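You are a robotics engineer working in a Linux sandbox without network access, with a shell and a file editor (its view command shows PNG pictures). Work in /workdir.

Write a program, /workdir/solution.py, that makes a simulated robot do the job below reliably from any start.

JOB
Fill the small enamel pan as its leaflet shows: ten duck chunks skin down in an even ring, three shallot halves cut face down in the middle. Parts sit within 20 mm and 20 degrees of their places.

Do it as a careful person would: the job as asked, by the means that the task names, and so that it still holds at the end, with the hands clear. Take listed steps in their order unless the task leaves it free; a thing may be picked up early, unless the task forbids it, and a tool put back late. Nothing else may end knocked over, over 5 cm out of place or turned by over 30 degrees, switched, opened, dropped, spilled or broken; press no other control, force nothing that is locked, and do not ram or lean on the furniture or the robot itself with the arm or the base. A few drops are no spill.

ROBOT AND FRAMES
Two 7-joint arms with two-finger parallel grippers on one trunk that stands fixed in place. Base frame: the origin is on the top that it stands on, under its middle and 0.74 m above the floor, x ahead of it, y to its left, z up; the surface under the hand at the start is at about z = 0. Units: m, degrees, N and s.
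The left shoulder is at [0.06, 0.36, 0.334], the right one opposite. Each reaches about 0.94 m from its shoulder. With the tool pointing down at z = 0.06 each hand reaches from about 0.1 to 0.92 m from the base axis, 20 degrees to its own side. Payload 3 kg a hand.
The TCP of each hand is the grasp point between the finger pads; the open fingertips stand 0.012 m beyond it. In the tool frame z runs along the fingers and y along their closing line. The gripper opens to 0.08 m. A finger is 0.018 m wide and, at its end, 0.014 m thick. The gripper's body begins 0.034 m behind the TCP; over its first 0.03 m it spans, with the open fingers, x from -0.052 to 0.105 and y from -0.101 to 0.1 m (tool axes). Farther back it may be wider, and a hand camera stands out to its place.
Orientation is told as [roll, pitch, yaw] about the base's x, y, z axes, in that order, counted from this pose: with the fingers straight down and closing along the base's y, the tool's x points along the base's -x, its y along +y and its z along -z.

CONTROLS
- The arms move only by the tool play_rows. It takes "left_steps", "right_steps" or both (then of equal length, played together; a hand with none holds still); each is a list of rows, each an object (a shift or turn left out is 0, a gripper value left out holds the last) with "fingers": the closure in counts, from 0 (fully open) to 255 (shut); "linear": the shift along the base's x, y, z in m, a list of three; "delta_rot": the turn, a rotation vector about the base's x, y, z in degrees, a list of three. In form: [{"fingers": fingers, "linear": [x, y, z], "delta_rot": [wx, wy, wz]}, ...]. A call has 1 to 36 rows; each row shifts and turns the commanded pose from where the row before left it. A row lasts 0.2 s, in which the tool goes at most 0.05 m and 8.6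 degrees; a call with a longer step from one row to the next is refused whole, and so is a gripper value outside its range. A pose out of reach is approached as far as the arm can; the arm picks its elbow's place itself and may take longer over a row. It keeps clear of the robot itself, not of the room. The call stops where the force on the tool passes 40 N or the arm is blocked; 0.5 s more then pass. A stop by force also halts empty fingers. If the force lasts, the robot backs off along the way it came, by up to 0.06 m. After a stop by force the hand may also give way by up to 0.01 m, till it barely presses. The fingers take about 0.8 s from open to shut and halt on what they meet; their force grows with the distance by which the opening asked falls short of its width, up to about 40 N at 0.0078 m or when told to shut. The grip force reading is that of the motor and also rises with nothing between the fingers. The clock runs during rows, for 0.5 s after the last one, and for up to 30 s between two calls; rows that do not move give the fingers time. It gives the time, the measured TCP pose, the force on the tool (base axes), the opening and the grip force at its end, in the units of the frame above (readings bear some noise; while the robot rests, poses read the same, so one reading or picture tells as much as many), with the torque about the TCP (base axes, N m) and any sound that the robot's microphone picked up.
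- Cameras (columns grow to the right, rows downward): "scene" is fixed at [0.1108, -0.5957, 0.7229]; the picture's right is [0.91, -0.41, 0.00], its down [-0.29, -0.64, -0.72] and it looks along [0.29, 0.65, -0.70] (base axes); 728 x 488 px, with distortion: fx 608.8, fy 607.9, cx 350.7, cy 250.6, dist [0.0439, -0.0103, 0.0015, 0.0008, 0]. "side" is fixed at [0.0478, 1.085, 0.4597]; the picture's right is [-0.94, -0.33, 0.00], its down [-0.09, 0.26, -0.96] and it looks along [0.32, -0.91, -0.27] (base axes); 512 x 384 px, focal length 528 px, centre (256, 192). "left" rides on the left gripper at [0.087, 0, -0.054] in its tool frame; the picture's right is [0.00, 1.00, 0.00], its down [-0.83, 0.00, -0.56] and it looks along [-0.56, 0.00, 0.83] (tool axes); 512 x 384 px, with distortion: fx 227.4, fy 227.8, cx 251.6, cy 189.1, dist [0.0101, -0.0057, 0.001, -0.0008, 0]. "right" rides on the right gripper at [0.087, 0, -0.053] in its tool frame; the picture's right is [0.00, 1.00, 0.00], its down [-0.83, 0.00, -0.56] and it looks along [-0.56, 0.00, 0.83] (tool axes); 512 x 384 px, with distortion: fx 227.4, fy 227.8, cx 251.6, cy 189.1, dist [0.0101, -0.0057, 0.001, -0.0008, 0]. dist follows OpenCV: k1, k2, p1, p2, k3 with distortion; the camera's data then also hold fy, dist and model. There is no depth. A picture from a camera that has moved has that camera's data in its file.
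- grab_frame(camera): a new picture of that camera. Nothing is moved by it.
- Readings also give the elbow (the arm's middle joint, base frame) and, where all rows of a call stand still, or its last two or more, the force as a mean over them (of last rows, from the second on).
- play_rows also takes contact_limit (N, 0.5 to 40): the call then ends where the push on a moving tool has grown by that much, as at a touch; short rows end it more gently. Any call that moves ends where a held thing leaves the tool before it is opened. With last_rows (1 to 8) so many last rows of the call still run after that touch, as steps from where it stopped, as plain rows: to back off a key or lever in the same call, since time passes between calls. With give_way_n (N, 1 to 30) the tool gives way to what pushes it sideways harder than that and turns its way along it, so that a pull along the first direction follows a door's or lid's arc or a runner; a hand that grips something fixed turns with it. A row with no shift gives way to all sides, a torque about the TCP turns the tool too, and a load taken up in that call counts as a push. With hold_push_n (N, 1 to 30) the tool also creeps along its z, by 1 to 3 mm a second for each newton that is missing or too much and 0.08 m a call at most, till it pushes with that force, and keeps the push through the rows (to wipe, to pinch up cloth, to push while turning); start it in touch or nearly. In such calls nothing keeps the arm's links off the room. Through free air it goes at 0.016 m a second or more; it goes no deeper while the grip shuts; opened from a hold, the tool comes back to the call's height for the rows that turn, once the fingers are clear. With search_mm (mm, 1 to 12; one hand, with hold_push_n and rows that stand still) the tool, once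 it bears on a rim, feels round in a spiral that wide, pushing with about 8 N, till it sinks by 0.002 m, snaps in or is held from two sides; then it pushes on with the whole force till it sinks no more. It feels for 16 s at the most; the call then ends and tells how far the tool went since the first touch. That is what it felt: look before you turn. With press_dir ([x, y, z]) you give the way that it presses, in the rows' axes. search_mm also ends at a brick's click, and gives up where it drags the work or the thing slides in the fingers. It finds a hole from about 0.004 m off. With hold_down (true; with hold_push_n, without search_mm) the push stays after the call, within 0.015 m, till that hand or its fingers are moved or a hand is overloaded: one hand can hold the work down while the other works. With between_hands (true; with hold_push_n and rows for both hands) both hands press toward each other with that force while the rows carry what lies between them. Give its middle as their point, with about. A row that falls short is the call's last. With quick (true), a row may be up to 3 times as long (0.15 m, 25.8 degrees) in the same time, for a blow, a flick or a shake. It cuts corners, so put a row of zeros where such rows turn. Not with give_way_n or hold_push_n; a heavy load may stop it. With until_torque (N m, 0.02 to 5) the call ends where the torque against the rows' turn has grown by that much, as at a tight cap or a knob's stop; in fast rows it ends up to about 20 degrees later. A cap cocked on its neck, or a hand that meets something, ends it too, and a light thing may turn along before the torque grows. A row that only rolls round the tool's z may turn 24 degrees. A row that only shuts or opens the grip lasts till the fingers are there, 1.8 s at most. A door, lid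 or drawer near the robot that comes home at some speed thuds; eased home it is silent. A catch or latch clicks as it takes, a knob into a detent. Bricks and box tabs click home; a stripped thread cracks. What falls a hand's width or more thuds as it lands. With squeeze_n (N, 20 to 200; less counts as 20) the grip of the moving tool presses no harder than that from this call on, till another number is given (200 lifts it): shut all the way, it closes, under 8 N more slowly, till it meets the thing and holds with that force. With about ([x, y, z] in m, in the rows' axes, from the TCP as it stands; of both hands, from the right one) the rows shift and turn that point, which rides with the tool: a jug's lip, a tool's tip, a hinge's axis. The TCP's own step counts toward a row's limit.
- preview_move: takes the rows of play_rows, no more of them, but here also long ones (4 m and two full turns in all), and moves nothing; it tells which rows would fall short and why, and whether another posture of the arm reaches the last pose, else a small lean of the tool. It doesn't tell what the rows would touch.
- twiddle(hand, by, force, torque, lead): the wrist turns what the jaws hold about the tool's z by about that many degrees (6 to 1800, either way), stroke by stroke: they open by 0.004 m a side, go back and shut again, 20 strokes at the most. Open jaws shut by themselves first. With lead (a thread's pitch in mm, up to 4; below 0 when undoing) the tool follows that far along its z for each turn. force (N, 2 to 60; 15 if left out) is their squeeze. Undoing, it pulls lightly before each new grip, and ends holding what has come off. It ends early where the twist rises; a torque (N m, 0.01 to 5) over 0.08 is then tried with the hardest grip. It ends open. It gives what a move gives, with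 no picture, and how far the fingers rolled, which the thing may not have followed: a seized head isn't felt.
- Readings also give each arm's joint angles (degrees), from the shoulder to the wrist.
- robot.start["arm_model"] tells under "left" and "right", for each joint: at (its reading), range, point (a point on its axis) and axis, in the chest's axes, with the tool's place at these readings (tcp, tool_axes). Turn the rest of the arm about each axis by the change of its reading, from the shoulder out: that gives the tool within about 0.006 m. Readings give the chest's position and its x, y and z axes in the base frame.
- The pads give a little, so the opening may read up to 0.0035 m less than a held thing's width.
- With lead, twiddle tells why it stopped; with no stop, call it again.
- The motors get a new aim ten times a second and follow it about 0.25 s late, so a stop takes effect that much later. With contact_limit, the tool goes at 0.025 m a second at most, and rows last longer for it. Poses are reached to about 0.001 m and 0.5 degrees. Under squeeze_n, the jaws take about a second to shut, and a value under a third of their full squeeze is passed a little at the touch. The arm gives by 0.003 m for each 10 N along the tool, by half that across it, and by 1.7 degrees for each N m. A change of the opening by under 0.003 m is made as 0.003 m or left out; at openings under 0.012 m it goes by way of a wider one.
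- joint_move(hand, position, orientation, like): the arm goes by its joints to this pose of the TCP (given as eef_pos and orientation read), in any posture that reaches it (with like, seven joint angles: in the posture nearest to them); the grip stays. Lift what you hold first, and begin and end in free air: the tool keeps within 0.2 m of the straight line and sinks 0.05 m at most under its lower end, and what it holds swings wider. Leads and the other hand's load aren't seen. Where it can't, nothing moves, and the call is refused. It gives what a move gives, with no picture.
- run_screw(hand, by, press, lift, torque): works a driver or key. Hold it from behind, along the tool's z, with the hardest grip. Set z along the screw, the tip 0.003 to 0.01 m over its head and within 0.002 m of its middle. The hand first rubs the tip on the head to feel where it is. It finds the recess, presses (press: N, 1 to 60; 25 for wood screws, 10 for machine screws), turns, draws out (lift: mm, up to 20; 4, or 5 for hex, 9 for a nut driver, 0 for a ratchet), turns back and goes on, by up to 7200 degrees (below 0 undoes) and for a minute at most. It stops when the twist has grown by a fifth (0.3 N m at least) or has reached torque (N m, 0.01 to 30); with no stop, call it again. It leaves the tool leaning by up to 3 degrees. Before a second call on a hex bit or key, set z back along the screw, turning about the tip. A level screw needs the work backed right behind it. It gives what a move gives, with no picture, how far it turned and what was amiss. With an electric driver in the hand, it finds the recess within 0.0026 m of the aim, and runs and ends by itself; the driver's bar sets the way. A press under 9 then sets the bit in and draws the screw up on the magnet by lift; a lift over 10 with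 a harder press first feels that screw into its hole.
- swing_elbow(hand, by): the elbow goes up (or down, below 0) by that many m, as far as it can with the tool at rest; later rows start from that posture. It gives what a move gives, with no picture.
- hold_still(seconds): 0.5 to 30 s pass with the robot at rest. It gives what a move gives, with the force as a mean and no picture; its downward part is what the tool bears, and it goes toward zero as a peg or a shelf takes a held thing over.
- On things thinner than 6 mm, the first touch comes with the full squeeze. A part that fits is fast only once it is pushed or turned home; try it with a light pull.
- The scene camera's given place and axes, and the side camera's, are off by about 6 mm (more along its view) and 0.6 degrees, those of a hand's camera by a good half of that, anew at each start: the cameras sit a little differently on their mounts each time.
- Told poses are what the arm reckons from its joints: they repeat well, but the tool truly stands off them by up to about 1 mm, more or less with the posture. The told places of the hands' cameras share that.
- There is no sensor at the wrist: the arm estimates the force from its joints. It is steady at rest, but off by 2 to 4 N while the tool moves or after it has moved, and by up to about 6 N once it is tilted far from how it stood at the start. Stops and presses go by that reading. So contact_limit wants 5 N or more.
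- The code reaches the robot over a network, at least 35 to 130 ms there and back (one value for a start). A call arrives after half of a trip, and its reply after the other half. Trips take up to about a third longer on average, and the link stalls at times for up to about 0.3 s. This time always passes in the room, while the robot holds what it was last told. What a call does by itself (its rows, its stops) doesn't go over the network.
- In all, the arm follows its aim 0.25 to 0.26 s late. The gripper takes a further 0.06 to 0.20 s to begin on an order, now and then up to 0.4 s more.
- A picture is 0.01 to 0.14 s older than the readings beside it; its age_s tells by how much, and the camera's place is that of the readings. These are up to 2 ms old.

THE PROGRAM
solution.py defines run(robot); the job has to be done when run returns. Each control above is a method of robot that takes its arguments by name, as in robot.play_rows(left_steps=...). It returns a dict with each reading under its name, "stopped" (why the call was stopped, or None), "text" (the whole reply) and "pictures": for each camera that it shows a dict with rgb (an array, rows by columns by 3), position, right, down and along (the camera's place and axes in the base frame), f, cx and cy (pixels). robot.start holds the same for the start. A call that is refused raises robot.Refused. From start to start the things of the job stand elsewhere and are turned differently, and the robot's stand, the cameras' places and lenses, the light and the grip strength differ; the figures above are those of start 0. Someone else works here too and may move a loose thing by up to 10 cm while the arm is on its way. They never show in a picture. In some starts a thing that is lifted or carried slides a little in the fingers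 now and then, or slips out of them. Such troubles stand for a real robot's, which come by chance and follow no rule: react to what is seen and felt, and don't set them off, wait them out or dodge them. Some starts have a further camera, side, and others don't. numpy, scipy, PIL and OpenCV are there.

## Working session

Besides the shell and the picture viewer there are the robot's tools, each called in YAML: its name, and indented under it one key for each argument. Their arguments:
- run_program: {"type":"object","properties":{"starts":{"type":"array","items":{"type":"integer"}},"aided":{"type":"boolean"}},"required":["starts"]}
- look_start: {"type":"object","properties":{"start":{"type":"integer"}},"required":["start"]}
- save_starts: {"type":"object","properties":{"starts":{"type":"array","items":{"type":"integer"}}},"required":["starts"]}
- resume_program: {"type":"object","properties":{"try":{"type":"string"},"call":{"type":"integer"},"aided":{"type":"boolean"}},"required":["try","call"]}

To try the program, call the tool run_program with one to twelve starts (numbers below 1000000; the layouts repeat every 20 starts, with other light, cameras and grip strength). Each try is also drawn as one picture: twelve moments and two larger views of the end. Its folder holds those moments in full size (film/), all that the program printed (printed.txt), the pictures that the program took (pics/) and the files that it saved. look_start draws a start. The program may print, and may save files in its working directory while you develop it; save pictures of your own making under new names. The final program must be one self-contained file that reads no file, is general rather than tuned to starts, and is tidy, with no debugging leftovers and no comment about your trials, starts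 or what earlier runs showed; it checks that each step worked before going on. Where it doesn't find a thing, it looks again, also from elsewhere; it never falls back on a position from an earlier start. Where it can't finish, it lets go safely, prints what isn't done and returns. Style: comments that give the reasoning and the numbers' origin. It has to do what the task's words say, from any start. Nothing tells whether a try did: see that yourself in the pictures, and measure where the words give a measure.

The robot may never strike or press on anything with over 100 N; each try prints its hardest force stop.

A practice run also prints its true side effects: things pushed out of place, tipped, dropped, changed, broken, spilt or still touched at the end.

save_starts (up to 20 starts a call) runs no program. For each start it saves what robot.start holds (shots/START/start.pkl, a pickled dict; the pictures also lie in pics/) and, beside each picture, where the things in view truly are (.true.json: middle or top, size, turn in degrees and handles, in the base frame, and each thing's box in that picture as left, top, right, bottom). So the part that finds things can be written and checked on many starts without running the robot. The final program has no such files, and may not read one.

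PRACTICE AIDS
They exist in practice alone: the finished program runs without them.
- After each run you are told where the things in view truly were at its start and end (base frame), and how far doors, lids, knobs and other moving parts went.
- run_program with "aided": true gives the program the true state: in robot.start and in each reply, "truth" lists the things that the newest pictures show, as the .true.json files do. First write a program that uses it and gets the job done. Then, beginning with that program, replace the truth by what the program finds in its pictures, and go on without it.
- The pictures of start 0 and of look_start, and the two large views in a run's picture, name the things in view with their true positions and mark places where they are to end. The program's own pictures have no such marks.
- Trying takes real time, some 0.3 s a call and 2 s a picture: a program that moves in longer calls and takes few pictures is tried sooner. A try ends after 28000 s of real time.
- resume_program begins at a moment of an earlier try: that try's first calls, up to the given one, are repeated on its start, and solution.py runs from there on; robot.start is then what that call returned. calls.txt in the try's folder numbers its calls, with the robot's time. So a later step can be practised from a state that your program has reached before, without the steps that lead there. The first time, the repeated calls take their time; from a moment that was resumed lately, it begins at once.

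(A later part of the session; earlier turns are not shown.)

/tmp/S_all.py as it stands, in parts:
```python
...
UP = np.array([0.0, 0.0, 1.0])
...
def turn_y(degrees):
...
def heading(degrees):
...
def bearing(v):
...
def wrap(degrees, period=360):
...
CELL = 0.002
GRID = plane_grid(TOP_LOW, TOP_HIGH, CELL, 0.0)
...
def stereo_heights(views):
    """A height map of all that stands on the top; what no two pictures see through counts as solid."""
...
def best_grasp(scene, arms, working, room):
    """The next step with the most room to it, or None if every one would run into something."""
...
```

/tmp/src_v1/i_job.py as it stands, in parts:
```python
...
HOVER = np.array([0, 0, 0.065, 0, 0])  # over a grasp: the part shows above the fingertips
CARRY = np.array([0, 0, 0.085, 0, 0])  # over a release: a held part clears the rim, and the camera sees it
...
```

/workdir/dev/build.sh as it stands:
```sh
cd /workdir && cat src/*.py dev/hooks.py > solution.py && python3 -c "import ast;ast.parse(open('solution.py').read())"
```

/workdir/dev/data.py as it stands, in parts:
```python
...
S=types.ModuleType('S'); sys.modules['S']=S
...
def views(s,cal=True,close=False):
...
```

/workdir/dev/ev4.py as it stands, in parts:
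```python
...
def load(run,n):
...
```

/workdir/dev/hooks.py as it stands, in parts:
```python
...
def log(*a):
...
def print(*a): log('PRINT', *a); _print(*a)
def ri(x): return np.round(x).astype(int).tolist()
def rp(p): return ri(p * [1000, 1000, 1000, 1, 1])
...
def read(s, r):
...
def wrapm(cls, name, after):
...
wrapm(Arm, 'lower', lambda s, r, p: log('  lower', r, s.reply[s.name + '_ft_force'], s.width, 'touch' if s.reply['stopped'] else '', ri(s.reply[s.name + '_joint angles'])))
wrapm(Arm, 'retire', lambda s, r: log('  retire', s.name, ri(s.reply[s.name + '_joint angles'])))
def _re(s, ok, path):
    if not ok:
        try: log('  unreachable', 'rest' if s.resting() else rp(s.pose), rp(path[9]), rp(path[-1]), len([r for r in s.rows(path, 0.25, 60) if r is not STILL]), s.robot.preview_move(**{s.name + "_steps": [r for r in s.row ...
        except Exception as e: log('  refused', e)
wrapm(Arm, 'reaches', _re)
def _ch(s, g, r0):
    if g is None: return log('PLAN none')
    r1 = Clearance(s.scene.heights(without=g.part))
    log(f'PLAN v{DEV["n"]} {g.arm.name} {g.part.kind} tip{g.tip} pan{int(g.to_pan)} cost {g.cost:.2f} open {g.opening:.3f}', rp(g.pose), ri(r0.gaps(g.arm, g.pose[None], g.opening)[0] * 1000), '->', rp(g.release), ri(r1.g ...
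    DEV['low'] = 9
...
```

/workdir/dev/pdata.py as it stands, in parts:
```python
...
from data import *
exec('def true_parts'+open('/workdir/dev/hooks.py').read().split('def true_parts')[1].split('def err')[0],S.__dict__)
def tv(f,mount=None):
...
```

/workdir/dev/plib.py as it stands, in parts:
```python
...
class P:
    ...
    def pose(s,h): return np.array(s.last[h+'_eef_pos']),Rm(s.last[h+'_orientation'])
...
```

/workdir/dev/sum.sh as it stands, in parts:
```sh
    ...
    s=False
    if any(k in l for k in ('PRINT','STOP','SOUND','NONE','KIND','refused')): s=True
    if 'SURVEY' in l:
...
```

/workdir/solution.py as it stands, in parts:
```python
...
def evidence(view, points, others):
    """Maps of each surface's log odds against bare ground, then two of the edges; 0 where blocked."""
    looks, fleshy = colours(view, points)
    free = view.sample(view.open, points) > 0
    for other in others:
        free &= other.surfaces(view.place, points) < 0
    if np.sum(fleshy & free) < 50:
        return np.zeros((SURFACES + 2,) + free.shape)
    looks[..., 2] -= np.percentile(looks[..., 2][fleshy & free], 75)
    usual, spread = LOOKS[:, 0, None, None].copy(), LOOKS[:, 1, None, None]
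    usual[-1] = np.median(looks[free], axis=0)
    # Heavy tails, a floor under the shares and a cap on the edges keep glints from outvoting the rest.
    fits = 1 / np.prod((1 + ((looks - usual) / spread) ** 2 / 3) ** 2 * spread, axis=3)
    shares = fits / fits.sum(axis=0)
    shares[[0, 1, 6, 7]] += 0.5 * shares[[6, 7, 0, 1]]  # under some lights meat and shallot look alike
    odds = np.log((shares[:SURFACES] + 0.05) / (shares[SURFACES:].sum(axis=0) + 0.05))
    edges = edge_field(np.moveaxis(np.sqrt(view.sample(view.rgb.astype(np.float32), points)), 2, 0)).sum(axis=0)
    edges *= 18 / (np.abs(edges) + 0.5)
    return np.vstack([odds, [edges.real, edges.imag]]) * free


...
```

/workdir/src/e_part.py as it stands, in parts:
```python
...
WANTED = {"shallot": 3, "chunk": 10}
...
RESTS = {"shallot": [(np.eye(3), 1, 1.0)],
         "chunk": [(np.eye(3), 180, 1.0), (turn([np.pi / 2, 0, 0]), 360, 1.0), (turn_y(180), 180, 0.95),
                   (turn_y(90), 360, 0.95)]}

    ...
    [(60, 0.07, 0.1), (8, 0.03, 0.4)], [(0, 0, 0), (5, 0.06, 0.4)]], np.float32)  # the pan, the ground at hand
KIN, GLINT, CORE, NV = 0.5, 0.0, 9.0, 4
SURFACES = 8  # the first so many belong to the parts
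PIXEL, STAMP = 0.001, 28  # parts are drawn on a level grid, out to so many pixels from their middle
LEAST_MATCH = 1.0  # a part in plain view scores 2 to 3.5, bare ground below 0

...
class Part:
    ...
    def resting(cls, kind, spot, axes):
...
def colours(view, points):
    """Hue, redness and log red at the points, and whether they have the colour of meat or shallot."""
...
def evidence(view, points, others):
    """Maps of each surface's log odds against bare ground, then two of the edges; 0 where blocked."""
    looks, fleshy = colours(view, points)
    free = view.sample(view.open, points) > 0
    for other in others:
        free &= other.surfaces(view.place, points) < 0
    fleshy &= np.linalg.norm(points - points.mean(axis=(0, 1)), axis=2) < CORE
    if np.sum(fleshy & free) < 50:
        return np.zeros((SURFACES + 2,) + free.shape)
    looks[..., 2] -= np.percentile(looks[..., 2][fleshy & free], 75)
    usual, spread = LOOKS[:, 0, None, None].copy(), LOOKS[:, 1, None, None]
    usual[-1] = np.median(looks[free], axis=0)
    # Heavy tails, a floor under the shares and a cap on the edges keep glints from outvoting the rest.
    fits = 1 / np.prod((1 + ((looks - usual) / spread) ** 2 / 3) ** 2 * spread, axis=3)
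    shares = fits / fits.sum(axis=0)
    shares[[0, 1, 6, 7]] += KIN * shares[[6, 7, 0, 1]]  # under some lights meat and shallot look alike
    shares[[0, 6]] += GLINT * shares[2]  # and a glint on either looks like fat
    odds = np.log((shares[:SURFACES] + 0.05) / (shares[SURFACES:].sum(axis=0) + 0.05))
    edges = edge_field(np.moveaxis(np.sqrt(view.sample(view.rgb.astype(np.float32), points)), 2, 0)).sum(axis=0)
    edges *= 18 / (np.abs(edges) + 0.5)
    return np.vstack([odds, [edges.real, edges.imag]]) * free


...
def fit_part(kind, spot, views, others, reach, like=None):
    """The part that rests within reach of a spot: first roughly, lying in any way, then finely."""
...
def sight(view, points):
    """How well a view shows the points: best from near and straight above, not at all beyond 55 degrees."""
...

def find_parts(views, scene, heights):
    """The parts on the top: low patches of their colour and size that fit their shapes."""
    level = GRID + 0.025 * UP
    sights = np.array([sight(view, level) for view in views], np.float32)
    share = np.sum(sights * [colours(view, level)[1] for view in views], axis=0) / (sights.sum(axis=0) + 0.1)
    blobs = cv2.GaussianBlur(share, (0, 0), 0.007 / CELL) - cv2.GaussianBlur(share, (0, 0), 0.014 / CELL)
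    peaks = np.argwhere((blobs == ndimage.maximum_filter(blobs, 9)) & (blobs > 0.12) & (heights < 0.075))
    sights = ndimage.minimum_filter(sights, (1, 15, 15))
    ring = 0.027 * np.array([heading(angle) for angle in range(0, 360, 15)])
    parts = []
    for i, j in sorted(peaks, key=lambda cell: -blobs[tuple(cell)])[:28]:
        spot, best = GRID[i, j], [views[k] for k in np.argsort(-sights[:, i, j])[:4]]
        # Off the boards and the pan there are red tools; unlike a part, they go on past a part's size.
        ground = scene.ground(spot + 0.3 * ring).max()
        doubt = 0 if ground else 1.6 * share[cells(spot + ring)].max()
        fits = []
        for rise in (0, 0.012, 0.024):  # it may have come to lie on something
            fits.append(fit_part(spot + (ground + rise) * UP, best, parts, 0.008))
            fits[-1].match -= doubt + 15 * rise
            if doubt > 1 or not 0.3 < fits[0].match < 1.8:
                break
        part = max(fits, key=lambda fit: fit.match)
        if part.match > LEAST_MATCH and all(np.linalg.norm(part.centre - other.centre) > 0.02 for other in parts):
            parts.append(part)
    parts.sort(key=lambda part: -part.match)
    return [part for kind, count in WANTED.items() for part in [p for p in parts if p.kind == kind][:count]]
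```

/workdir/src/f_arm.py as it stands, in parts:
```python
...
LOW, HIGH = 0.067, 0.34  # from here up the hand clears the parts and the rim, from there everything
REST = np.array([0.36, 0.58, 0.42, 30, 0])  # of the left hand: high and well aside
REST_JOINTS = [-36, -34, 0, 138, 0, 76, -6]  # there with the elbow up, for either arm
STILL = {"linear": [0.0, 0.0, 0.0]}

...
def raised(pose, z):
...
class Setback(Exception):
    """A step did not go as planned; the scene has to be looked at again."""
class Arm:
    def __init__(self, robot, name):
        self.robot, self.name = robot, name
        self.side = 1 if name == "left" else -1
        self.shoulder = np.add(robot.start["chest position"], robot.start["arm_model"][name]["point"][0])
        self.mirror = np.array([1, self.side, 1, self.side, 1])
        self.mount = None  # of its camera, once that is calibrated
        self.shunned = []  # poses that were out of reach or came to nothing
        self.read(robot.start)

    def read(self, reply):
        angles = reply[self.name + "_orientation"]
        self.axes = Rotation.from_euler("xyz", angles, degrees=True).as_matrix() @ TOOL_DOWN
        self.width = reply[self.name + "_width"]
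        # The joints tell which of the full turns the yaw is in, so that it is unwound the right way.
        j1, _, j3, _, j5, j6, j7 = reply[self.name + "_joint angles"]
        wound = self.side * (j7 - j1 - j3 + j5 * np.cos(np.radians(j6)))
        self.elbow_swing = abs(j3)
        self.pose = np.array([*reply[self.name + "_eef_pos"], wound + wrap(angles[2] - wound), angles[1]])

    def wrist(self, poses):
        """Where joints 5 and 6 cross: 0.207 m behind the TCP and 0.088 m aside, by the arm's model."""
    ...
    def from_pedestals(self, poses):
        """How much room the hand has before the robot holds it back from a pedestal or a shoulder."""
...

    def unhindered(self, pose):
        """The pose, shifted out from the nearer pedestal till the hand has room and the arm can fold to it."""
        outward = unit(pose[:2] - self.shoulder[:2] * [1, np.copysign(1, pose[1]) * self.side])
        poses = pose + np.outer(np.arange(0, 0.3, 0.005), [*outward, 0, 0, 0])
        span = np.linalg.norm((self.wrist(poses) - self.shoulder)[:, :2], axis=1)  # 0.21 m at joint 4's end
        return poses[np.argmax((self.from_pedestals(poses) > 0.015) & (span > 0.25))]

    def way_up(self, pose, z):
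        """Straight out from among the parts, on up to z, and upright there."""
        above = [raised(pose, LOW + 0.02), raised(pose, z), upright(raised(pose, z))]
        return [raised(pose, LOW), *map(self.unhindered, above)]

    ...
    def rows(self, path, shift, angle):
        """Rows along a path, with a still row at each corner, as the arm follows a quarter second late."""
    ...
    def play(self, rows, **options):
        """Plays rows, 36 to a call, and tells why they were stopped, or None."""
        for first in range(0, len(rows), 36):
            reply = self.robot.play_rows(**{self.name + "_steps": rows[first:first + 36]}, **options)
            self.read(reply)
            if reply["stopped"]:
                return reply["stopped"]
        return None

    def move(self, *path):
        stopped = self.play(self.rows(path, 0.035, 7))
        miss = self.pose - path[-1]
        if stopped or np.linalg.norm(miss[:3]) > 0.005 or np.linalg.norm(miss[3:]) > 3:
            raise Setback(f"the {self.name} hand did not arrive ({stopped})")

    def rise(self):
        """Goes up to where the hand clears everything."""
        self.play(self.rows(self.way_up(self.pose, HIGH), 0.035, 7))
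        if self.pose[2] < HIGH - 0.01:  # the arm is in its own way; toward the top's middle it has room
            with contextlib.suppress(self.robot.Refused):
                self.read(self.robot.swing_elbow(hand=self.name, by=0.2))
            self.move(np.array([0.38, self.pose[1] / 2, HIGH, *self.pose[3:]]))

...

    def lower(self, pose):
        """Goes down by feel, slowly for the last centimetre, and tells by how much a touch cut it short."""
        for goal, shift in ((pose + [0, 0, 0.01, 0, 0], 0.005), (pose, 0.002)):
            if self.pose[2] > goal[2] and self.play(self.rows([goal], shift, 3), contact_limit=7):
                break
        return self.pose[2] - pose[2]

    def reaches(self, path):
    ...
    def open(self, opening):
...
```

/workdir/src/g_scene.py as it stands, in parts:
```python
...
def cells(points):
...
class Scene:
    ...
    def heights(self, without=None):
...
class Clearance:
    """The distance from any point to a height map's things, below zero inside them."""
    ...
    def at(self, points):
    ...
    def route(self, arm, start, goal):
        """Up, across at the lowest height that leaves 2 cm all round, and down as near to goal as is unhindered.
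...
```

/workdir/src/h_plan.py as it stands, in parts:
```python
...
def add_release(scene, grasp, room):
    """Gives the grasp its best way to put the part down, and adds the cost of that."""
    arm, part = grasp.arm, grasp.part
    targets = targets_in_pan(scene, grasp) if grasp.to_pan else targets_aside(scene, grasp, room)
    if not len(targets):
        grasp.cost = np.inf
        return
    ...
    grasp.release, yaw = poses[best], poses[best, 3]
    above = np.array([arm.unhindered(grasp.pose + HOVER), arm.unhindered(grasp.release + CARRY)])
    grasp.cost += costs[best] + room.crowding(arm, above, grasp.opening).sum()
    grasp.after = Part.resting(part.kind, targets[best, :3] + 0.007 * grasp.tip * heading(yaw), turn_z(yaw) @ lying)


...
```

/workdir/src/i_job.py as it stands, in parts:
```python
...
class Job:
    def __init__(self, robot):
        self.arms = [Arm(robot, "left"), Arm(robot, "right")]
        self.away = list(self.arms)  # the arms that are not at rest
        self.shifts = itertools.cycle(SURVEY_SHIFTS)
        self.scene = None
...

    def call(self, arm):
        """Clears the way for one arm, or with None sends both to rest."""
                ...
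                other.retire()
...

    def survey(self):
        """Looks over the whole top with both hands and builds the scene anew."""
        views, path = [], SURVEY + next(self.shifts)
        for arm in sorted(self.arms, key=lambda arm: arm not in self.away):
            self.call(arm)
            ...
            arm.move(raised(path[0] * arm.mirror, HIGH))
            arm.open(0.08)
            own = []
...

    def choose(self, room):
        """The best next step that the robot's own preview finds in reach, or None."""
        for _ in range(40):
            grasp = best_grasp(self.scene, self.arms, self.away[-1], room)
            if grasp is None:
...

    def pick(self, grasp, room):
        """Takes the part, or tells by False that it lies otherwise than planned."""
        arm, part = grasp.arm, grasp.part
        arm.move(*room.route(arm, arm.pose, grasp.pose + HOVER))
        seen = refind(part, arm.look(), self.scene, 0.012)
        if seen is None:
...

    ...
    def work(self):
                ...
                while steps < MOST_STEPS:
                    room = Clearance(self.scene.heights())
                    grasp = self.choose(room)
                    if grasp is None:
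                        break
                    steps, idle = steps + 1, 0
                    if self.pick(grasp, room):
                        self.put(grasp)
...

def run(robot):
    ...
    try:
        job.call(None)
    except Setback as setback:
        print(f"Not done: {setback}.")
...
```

```bash
cd /workdir && python3 - <<'P'
def sub(f,a,b):
    s=open(f).read(); assert s.count(a)==1,(f,a,s.count(a)); open(f,'w').write(s.replace(a,b))
def between(f,a,b,new):
    s=open(f).read(); i=s.index(a); k=s.index(b,i) if b else len(s); open(f,'w').write(s[:i]+new+s[k:])
e='src/e_part.py'; f='src/f_arm.py'; j='src/i_job.py'; g='src/g_scene.py'
sub(e,"KIN, GLINT, CORE, NV = 0.5, 0.0, 9.0, 4\n","")
sub(e,"KIN * shares","0.5 * shares"); sub(e,"GLINT * shares","0.3 * shares")
sub(e,"    fleshy &= np.linalg.norm(points - points.mean(axis=(0, 1)), axis=2) < CORE\n","")
sub(e,"LEAST_MATCH = 1.0  # a part in plain view scores 2 to 3.5, bare ground below 0","LEAST_MATCH = 0.7  # a part scores from 1.2 in glare to 3.5, bare ground below 0")
sub(e,"(turn_y(180), 180, 0.95),\n                   (turn_y(90), 360, 0.95)]}","(turn_y(180), 180, 0.93),\n                   (turn_y(90), 360, 0.93)]}")
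between(e,"def find_parts(",None,'''def find_spots(views, sights, heights):
    """Low patches of the parts' colour and size, each as its cell and its kind, and the map of that colour."""
    looks, fleshy = map(np.array, zip(*(colours(view, GRID + 0.025 * UP) for view in views)))
    weights = sights * fleshy
    share = weights.sum(axis=0) / (sights.sum(axis=0) + 0.1)
    blobs = blurred(share, 0.007) - blurred(share, 0.014)
    peaks = np.argwhere((blobs == ndimage.maximum_filter(blobs, 9)) & (blobs > 0.12) & (heights < 0.075))
    peaks = sorted(map(tuple, peaks), key=lambda cell: -blobs[cell])[:28]
    # The light shifts all hues, but the chunks stay within 4 degrees of the median and the shallots 9 or more under it.
    hue = blurred(np.sum(weights * looks[..., 0], axis=0), 0.005) / (blurred(weights.sum(axis=0), 0.005) + 1e-6)
    median = np.median([hue[cell] for cell in peaks[:13]] or 0)
    return [(cell, "shallot" if hue[cell] < median - 6.5 else "chunk") for cell in peaks], share


def find_parts(views, scene, heights, known):
    """The parts on the top; known holds them as they were last seen."""
    sights = np.array([sight(view, GRID + 0.025 * UP) for view in views], np.float32)
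    spots, share = find_spots(views, sights, heights)
    sights = ndimage.minimum_filter(sights, (1, 15, 15))
    ring = 0.027 * np.array([heading(angle) for angle in range(0, 360, 15)])
    parts = []
    for (i, j), kind in spots:
        spot, best = GRID[i, j], [views[k] for k in np.argsort(-sights[:, i, j])[:7]]  # enough to outvote glare
        like = next((old for old in known if old.kind == kind and np.linalg.norm((old.centre - spot)[:2]) < 0.012), None)
        # Off the boards and the pan there are red tools; unlike a part, they go on past a part's size.
        ground = scene.ground(spot + 0.3 * ring).max()
        doubt = 0 if ground else 0.3 + 1.6 * share[cells(spot + ring)].max()
        fits = []
        for rise in (0, 0.012, 0.024):  # it may have come to lie on something
            fits.append(fit_part(kind, spot + (ground + rise) * UP, best, parts, 0.008, like))
            fits[-1].match -= doubt + 15 * rise
            if doubt > 1.3 or not 0 < fits[0].match < 1.5:
                break
        part = max(fits, key=lambda fit: fit.match)
        if part.match > LEAST_MATCH and all(np.linalg.norm(part.centre - other.centre) > 0.02 for other in parts):
            parts.append(part)
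    parts.sort(key=lambda part: -part.match)
    return [part for kind, count in WANTED.items() for part in [p for p in parts if p.kind == kind][:count]]
''')
sub(e,"def find_spots(",'''def blurred(grid_map, spread):
    return cv2.GaussianBlur(grid_map, (0, 0), spread / CELL)


def find_spots(''')
sub(f,'''REST_JOINTS = [-36, -34, 0, 138, 0, 76, -6]  # there with the elbow up, for either arm
''','''SHIFTS = np.array([[*far * heading(way), 0, 0] for far in np.arange(0, 0.3, 0.01) for way in range(0, 360, 15)])
''')
sub(f,"        self.elbow_swing = abs(j3)\n","")
sub(f,"        self.read(robot.start)\n","        self.read(robot.start)\n        self.home = self.pose\n")
between(f,"    def unhindered(","    def way_up(",'''    def unhindered(self, pose):
        """The pose, shifted level by as little as gives the hand room and lets the arm fold or stretch to it."""
        for poses in (pose[None], pose + SHIFTS):
            line = self.wrist(poses) - self.shoulder  # from 0.21 to 0.70 m long between the ends of joint 4
            free = (np.linalg.norm(line[:, :2], axis=1) > 0.25) & (np.linalg.norm(line, axis=1) < 0.67)
            free &= self.from_pedestals(poses) > 0.015
            if free.any():
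                break
        return poses[np.argmax(free)]

''')
between(f,"    def rise(","    def lower(",'''    def hop(self, pose):
        """Goes to an upright pose by the joints, with the elbow straight up; under rows it wanders off."""
        j1 = -self.side * bearing(pose[:2] - self.shoulder[:2])
        with contextlib.suppress(self.robot.Refused):
            self.read(self.robot.joint_move(hand=self.name, position=pose[:3].tolist(), orientation=[0, 0, wrap(pose[3])],
                                            like=[j1, 0, 0, 115, 0, 65, self.side * pose[3] + j1]))

    def travel(self, pose):
        """Goes up to where the hand clears everything, and over to stand high and upright above a pose."""
        way, goal = self.way_up(self.pose, HIGH), self.way_up(pose, HIGH)[-1]
        self.play(self.rows(way, 0.035, 7))
        if self.pose[2] < HIGH - 0.01:  # the rows have led the arm into its own way
            self.hop(way[-1])
        if self.pose[2] < HIGH - 0.01:
            raise Setback(f"the {self.name} hand could not be lifted")
        self.hop(goal)
        if not self.at(goal):
            self.move(self.unhindered((self.pose + goal) / 2), goal)

''')
between(f,"    def move(","    def hop(",'''    def at(self, pose):
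        return np.linalg.norm((self.pose - pose)[:3]) < 0.005 and np.linalg.norm((self.pose - pose)[3:]) < 3

    def move(self, *path):
        stopped = self.play(self.rows(path, 0.035, 7))
        if stopped or not self.at(path[-1]):
            raise Setback(f"the {self.name} hand did not arrive ({stopped or 'out of reach'})")

''')
between(j,"    def call(","    def survey(",'''    def call(self, arm, pose):
        """Sends the other arm to rest, and brings this one over a pose."""
        for other in self.arms:
            if other is not arm and not other.at(REST * other.mirror):
                other.travel(REST * other.mirror)
        self.working = arm
        arm.travel(pose)

''')
sub(j,"        self.away = list(self.arms)  # the arms that are not at rest\n","        self.working = self.arms[0]\n")
between(j,"        for arm in sorted(self.arms","            arm.open(0.08)",'''        for arm in sorted(self.arms, key=lambda arm: arm is not self.working):
            self.call(arm, path[0] * arm.mirror)
''')
sub(j,"find_parts(views, scene, heights)","find_parts(views, scene, heights, self.scene.parts if self.scene else [])")
between(j,"            grasp = best_grasp(","        return None\n",'''            grasp = best_grasp(self.scene, self.arms, self.working, room)
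            if grasp is None:
                break
            arm = grasp.arm
            self.call(arm, grasp.pose)
            there = arm.way_up(grasp.pose + HOVER, HIGH)[:0:-1] + [raised(grasp.pose, LOW), grasp.pose]
            onward = room.route(arm, grasp.pose, grasp.release + CARRY) + [raised(grasp.release, LOW), grasp.release]
            if arm.reaches(there + onward + arm.way_up(grasp.release, HIGH)):
                return grasp
            arm.shunned.append(grasp.release if arm.reaches(there) else grasp.pose)
''')
sub(j,"    def pick(self, grasp, room):","    def pick(self, grasp):")
sub(j,"        arm.move(*room.route(arm, arm.pose, grasp.pose + HOVER))\n","        arm.move(*arm.way_up(grasp.pose + HOVER, HIGH)[:0:-1])\n")
sub(j,'''                    room = Clearance(self.scene.heights())
                    grasp = self.choose(room)
''','''                    grasp = self.choose()
''')
sub(j,"self.pick(grasp, room)","self.pick(grasp)")
sub(j,'''    def choose(self, room):
        """The best next step that the robot's own preview finds in reach, or None."""
''','''    def choose(self):
        """The best next step that the robot's own preview finds in reach, with its hand over it, or None."""
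        room = Clearance(self.scene.heights())
''')
sub(j,"        job.call(None)\n","        for arm in sorted(job.arms, key=lambda arm: arm is not job.working):\n            arm.travel(arm.home)\n")
h='dev/hooks.py'
sub(h,"wrapm(Arm, 'retire', lambda s, r: log('  retire', s.name, ri(s.reply[s.name + '_joint angles'])))","wrapm(Arm, 'hop', lambda s, r, p: log('  hop' if s.at(p) else '  hop FAILED', s.name, rp(p), ri(s.reply[s.name + '_joint angles']), s.reply['stopped'] or ''))")
sub(h,"'rest' if s.resting() else rp(s.pose), rp(path[9]), rp(path[-1])","rp(path[4]), rp(path[-5])")
sub(h,"def _ch(s, g, r0):\n    if g is None: return log('PLAN none')\n","def _ch(s, g):\n    if g is None: return log('PLAN none')\n    r0 = Clearance(s.scene.heights())\n")
sub('dev/sum.sh',"'KIND','refused'","'KIND','refused','FAILED','unreach'")
P
sed -n '/^class Job/,$p' src/i_job.py | head -70
```

```text
class Job:
    def __init__(self, robot):
        self.arms = [Arm(robot, "left"), Arm(robot, "right")]
        self.working = self.arms[0]
        self.shifts = itertools.cycle(SURVEY_SHIFTS)
        self.scene = None
        self.held = None  # the grasp that is under way, from shutting the fingers to opening them

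    def call(self, arm, pose):
        """Sends the other arm to rest, and brings this one over a pose."""
        for other in self.arms:
            if other is not arm and not other.at(REST * other.mirror):
                other.travel(REST * other.mirror)
        self.working = arm
        arm.travel(pose)

    def survey(self):
        """Looks over the whole top with both hands and builds the scene anew."""
        views, path = [], SURVEY + next(self.shifts)
        for arm in sorted(self.arms, key=lambda arm: arm is not self.working):
            self.call(arm, path[0] * arm.mirror)
            arm.open(0.08)
            own = []
            for pose in path * arm.mirror:
                arm.move(pose)
                own.append(arm.look())
            if arm.mount is None:
                arm.mount = calibrate(own)
            if arm.mount is None:
                raise Setback(f"the pictures of the {arm.name} camera do not agree")
            views += own
        pan = find_pan(views, self.scene.pan_yaw if self.scene else 0)
        if pan is None:
            raise Setback("the pan was not found")
        scene, heights = Scene(*pan, find_boards(views)), stereo_heights(views)
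        scene.parts = find_parts(views, scene, heights, self.scene.parts if self.scene else [])
        scene.take_clutter(heights)
        self.scene = scene

    def choose(self):
        """The best next step that the robot's own preview finds in reach, with its hand over it, or None."""
        room = Clearance(self.scene.heights())
        for _ in range(40):
            grasp = best_grasp(self.scene, self.arms, self.working, room)
            if grasp is None:
                break
            arm = grasp.arm
            self.call(arm, grasp.pose)
            there = arm.way_up(grasp.pose + HOVER, HIGH)[:0:-1] + [raised(grasp.pose, LOW), grasp.pose]
            onward = room.route(arm, grasp.pose, grasp.release + CARRY) + [raised(grasp.release, LOW), grasp.release]
            if arm.reaches(there + onward + arm.way_up(grasp.release, HIGH)):
                return grasp
            arm.shunned.append(grasp.release if arm.reaches(there) else grasp.pose)
        return None

    def pick(self, grasp):
        """Takes the part, or tells by False that it lies otherwise than planned."""
        arm, part = grasp.arm, grasp.part
        arm.move(*arm.way_up(grasp.pose + HOVER, HIGH)[:0:-1])
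        seen = refind(part, arm.look(), self.scene, 0.012)
        if seen is None:
            arm.shunned.append(grasp.pose)
            raise Setback(f"a {part.kind} is no longer where it was")
        shift, turned = seen.centre - part.centre, seen.turn_from(part)
        part.centre, part.axes = seen.centre, seen.axes
        if np.linalg.norm(shift) > 0.005 or np.linalg.norm(turned) > 12:
            return False
        grasp.pose = grasp.pose + [*shift, turned[2], 0]
        arm.open(grasp.opening)
        arm.move(grasp.pose + HOVER / 2)
```

```bash
cd /workdir && python3 - <<'P'
def sub(f,a,b):
    s=open(f).read(); assert s.count(a)==1,(f,a,s.count(a)); open(f,'w').write(s.replace(a,b))
sub('src/h_plan.py',"    above = np.array([arm.unhindered(grasp.pose + HOVER), arm.unhindered(grasp.release + CARRY)])\n",
"    above = np.array(arm.way_up(grasp.pose + HOVER, 0.2)[1:3] + arm.way_up(grasp.release + CARRY, 0.2)[1:3])\n")
P
cat > dev/ev6.py <<'P'
from ev4 import *
for a in sys.argv[1:]:
    run,n=a.split(':'); vs,sc,T=load(run,int(n)); f=f'/tmp/hm_{run}_{n}.npy'
    if not os.path.exists(f): np.save(f,S.stereo_heights(vs))
    t=time.time(); P=S.find_parts(vs,sc,np.load(f),[]); good=[];txt=''
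    for q in P:
        p=min(T,key=lambda p:np.linalg.norm((p.centre-q.centre)[:2])); e=(q.centre-p.centre)*1000
        if np.linalg.norm(e[:2])<3 and cls(p)==cls(q) and ang(p,q)<8 and abs(e[2])<3: good.append([np.linalg.norm(e[:2]),ang(p,q),q.match])
        else: txt+=f" | {cls(p)}>{cls(q)} {e.round()} m{q.match:.2f}"
    print(a,f'{time.time()-t:.0f}s',len(good),np.max(good,0)[:2].round(1).tolist(),np.min(good,0)[2].round(2),txt,flush=True)
P
cd dev; python3 ev6.py 015_start33:375 015_start33:399 015_start33:83 015_start48:134 > /tmp/a.txt & cd /workdir/dev; python3 ev6.py 015_start48:24 013_start24:24 013_start36:24 013_start36:176 > /tmp/b.txt; wait; cat /tmp/a.txt /tmp/b.txt; python3 plan.py ../runs/015_start38/scene024.pkl; cd ..; sh dev/build.sh
```

```text
015_start33:375 32s 13 [1.4, 3.0] 1.06 
015_start33:399 29s 13 [1.4, 4.0] 1.08 
015_start33:83 24s 13 [2.2, 3.0] 1.28 
015_start48:134 27s 13 [2.2, 4.0] 1.17 
015_start48:24 28s 12 [2.0, 2.0] 2.31  | sh>sh [-1.  3.  4.] m2.55
013_start24:24 24s 13 [1.4, 2.0] 2.05 
013_start36:24 23s 13 [2.2, 3.0] 1.86 
013_start36:176 22s 13 [1.4, 4.0] 1.96 
../runs/015_start38/scene024.pkl
22 right chunk tip1 pan0 cost 0.98 open 0.038 [236, 175, 28, 8, -20] [2, 10, 66] ped [44] [0, 0] -> [242, 185, 30, 40, 44] [5, 12, 65] [0. 0.] 0.9s
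steps 23 seated 13
```

run_program:
  starts: [38,33,37,22]
  aided: true

```text
start 38: the program ran to its end; ended at 1164 s after 623 calls; force stops 0; side effects: none; picture: runs/016_start38/film.png
truly, at the start (base frame, m): small enamel pan middle [0.252, 0.011, 0.022], turned -90.0 degrees; smoked duck chunk middle [0.199, 0.226, 0.022], turned 99.0 degrees; smoked duck chunk middle [0.236, 0.174, 0.022], turned -81.0 degrees; smoked duck chunk middle [0.273, 0.226, 0.022], turned 90.0 degrees; smoked duck chunk middle [0.31, 0.174, 0.022], turned 84.0 degrees; smoked duck chunk middle [0.347, 0.226, 0.022], turned -102.0 degrees; smoked duck chunk middle [0.384, 0.174, 0.022], turned 87.0 degrees; smoked duck chunk middle [0.188, -0.247, 0.022], turned 93.0 degrees; smoked duck chunk middle [0.22, -0.192, 0.022], turned -98.0 degrees; smoked duck chunk middle [0.262, -0.241, 0.022], turned 83.0 degrees; smoked duck chunk middle [0.294, -0.185, 0.022], turned 109.0 degrees; halved shallot middle [0.335, -0.234, 0.02], turned 95.0 degrees; halved shallot middle [0.367, -0.179, 0.02], turned 145.0 degrees; halved shallot middle [0.409, -0.227, 0.02], turned -165.0 degrees; duck pan leaflet middle [0.578, 0.039, 0.133], turned -90.0 degrees; pasta press leaflet middle [0.569, -0.49, 0.133], turned -90.0 degrees
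truly, at the end (base frame, m): small enamel pan middle [0.252, 0.011, 0.022], turned -90.0 degrees; smoked duck chunk middle [0.255, 0.085, 0.018], turned 1.0 degrees; smoked duck chunk middle [0.184, -0.013, 0.018], turned -72.0 degrees; smoked duck chunk middle [0.206, 0.068, 0.018], turned -143.0 degrees; smoked duck chunk middle [0.295, 0.071, 0.018], turned 145.0 degrees; smoked duck chunk middle [0.182, 0.031, 0.018], turned -107.0 degrees; smoked duck chunk middle [0.254, -0.06, 0.018], turned -179.0 degrees; smoked duck chunk middle [0.321, 0.035, 0.018], turned -71.0 degrees; smoked duck chunk middle [0.21, -0.047, 0.018], turned -36.0 degrees; smoked duck chunk middle [0.322, -0.009, 0.018], turned -108.0 degrees; smoked duck chunk middle [0.297, -0.046, 0.018], turned -143.0 degrees; halved shallot middle [0.241, 0.033, 0.015], turned 96.0 degrees; halved shallot middle [0.239, -0.011, 0.015], turned 146.0 degrees; halved shallot middle [0.275, 0.011, 0.015], turned -164.0 degrees; duck pan leaflet middle [0.578, 0.039, 0.133], turned -90.0 degrees; pasta press leaflet middle [0.569, -0.49, 0.133], turned -90.0 degrees
Looking again: the fingers closed to 0.000 m on a shallot.

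start 33: the program ran to its end; ended at 1169 s after 656 calls; force stops 0; side effects: none; picture: runs/016_start33/film.png
truly, at the start (base frame, m): small enamel pan middle [0.348, -0.002, 0.022], turned -90.0 degrees; smoked duck chunk middle [0.154, 0.235, 0.022], turned 96.0 degrees; smoked duck chunk middle [0.189, 0.181, 0.022], turned -84.0 degrees; smoked duck chunk middle [0.228, 0.232, 0.022], turned 88.0 degrees; smoked duck chunk middle [0.263, 0.178, 0.022], turned 82.0 degrees; smoked duck chunk middle [0.302, 0.229, 0.022], turned -105.0 degrees; smoked duck chunk middle [0.337, 0.176, 0.022], turned 85.0 degrees; smoked duck chunk middle [0.209, -0.221, 0.022], turned 83.0 degrees; smoked duck chunk middle [0.25, -0.172, 0.022], turned -108.0 degrees; smoked duck chunk middle [0.283, -0.227, 0.022], turned 72.0 degrees; smoked duck chunk middle [0.324, -0.178, 0.022], turned 99.0 degrees; halved shallot middle [0.356, -0.233, 0.02], turned 85.0 degrees; halved shallot middle [0.403, -0.172, 0.02], turned 0.0 degrees; halved shallot middle [0.43, -0.24, 0.02], turned -175.0 degrees; press barrel middle [0.435, -0.36, 0.038], turned -90.0 degrees; wire smoker grid middle [0.397, 0.362, 0.015], turned -90.0 degrees
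truly, at the end (base frame, m): small enamel pan middle [0.348, -0.002, 0.022], turned -90.0 degrees; smoked duck chunk middle [0.305, 0.056, 0.018], turned -144.0 degrees; smoked duck chunk middle [0.392, -0.061, 0.018], turned -144.0 degrees; smoked duck chunk middle [0.39, 0.056, 0.018], turned -36.0 degrees; smoked duck chunk middle [0.35, -0.075, 0.018], turned -180.0 degrees; smoked duck chunk middle [0.279, 0.019, 0.018], turned -108.0 degrees; smoked duck chunk middle [0.349, 0.069, 0.018], turned 180.0 degrees; smoked duck chunk middle [0.418, -0.024, 0.018], turned -108.0 degrees; smoked duck chunk middle [0.279, -0.025, 0.018], turned -73.0 degrees; smoked duck chunk middle [0.417, 0.021, 0.018], turned -72.0 degrees; smoked duck chunk middle [0.305, -0.062, 0.018], turned 144.0 degrees; halved shallot middle [0.336, 0.018, 0.015], turned 10.0 degrees; halved shallot middle [0.37, -0.002, 0.015], turned 0.0 degrees; halved shallot middle [0.337, -0.023, 0.015], turned -173.0 degrees; press barrel middle [0.435, -0.36, 0.038], turned -90.0 degrees; pasta press leaflet middle [0.619, -0.49, 0.133], turned -90.0 degrees
Looking again: the fingers closed to 0.000 m on a shallot.

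start 37: the program ran to its end; ended at 1241 s after 648 calls; force stops 0; side effects: none; picture: runs/016_start37/film.png
truly, at the start (base frame, m): small enamel pan middle [0.311, 0.096, 0.022], turned -90.0 degrees; smoked duck chunk middle [0.23, 0.334, 0.022], turned 97.0 degrees; smoked duck chunk middle [0.266, 0.281, 0.022], turned -82.0 degrees; smoked duck chunk middle [0.304, 0.332, 0.022], turned 89.0 degrees; smoked duck chunk middle [0.34, 0.28, 0.022], turned 83.0 degrees; smoked duck chunk middle [0.378, 0.331, 0.022], turned -104.0 degrees; smoked duck chunk middle [0.414, 0.278, 0.022], turned 86.0 degrees; smoked duck chunk middle [0.236, -0.125, 0.022], turned 82.0 degrees; smoked duck chunk middle [0.278, -0.077, 0.022], turned -108.0 degrees; smoked duck chunk middle [0.31, -0.132, 0.022], turned 72.0 degrees; smoked duck chunk middle [0.351, -0.084, 0.022], turned 98.0 degrees; halved shallot middle [0.383, -0.139, 0.02], turned 84.0 degrees; halved shallot middle [0.425, -0.091, 0.02], turned 134.0 degrees; halved shallot middle [0.527, -0.147, 0.01], turned 180.0 degrees; duck pan leaflet middle [0.629, 0.1, 0.133], turned -90.0 degrees; narrow walnut board middle [0.34, 0.306, 0.005], turned -91.0 degrees
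truly, at the end (base frame, m): small enamel pan middle [0.311, 0.096, 0.022], turned -90.0 degrees; smoked duck chunk middle [0.266, 0.152, 0.018], turned -144.0 degrees; smoked duck chunk middle [0.242, 0.117, 0.018], turned -108.0 degrees; smoked duck chunk middle [0.379, 0.119, 0.018], turned 108.0 degrees; smoked duck chunk middle [0.311, 0.167, 0.018], turned -180.0 degrees; smoked duck chunk middle [0.243, 0.07, 0.018], turned -71.0 degrees; smoked duck chunk middle [0.351, 0.155, 0.018], turned 144.0 degrees; smoked duck chunk middle [0.353, 0.037, 0.018], turned -143.0 degrees; smoked duck chunk middle [0.38, 0.076, 0.018], turned 73.0 degrees; smoked duck chunk middle [0.267, 0.037, 0.018], turned -35.0 degrees; smoked duck chunk middle [0.31, 0.022, 0.018], turned 0.0 degrees; halved shallot middle [0.298, 0.073, 0.015], turned 85.0 degrees; halved shallot middle [0.335, 0.095, 0.015], turned 135.0 degrees; halved shallot middle [0.299, 0.115, 0.015], turned -45.0 degrees; duck pan leaflet middle [0.629, 0.1, 0.133], turned -90.0 degrees; narrow walnut board middle [0.34, 0.306, 0.005], turned -91.0 degrees
Looking again: the hand touched something over a shallot.

start 22: the program ran to its end; ended at 1043 s after 567 calls; force stops 0; side effects: none; picture: runs/016_start22/film.png
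truly, at the start (base frame, m): small enamel pan middle [0.316, 0.106, 0.022], turned -90.0 degrees; smoked duck chunk middle [0.232, 0.333, 0.022], turned 97.0 degrees; smoked duck chunk middle [0.267, 0.28, 0.022], turned -83.0 degrees; smoked duck chunk middle [0.306, 0.331, 0.022], turned 89.0 degrees; smoked duck chunk middle [0.341, 0.278, 0.022], turned 82.0 degrees; smoked duck chunk middle [0.38, 0.329, 0.022], turned -104.0 degrees; smoked duck chunk middle [0.415, 0.276, 0.022], turned 85.0 degrees; smoked duck chunk middle [0.251, -0.115, 0.022], turned 85.0 degrees; smoked duck chunk middle [0.29, -0.064, 0.022], turned -105.0 degrees; smoked duck chunk middle [0.325, -0.117, 0.022], turned 75.0 degrees; smoked duck chunk middle [0.364, -0.066, 0.022], turned 102.0 degrees; halved shallot middle [0.399, -0.12, 0.02], turned 88.0 degrees; halved shallot middle [0.437, -0.069, 0.02], turned 138.0 degrees; halved shallot middle [0.391, -0.19, 0.01], turned 166.0 degrees; duck pan leaflet middle [0.633, 0.058, 0.133], turned -92.0 degrees; narrow walnut board middle [0.363, -0.092, 0.005], turned -92.0 degrees
truly, at the end (base frame, m): small enamel pan middle [0.316, 0.106, 0.022], turned -90.0 degrees; smoked duck chunk middle [0.247, 0.129, 0.018], turned 73.0 degrees; smoked duck chunk middle [0.359, 0.163, 0.018], turned -36.0 degrees; smoked duck chunk middle [0.385, 0.083, 0.018], turned 72.0 degrees; smoked duck chunk middle [0.359, 0.048, 0.018], turned 37.0 degrees; smoked duck chunk middle [0.247, 0.084, 0.018], turned -72.0 degrees; smoked duck chunk middle [0.385, 0.128, 0.018], turned 109.0 degrees; smoked duck chunk middle [0.273, 0.164, 0.018], turned 37.0 degrees; smoked duck chunk middle [0.276, 0.044, 0.018], turned -36.0 degrees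; smoked duck chunk middle [0.318, 0.033, 0.018], turned 1.0 degrees; smoked duck chunk middle [0.317, 0.178, 0.018], turned 1.0 degrees; halved shallot middle [0.306, 0.085, 0.015], turned 89.0 degrees; halved shallot middle [0.34, 0.106, 0.015], turned 138.0 degrees; halved shallot middle [0.304, 0.126, 0.015], turned -149.0 degrees; duck pan leaflet middle [0.633, 0.058, 0.133], turned -92.0 degrees; wire smoker grid middle [0.397, 0.462, 0.015], turned -90.0 degrees
```

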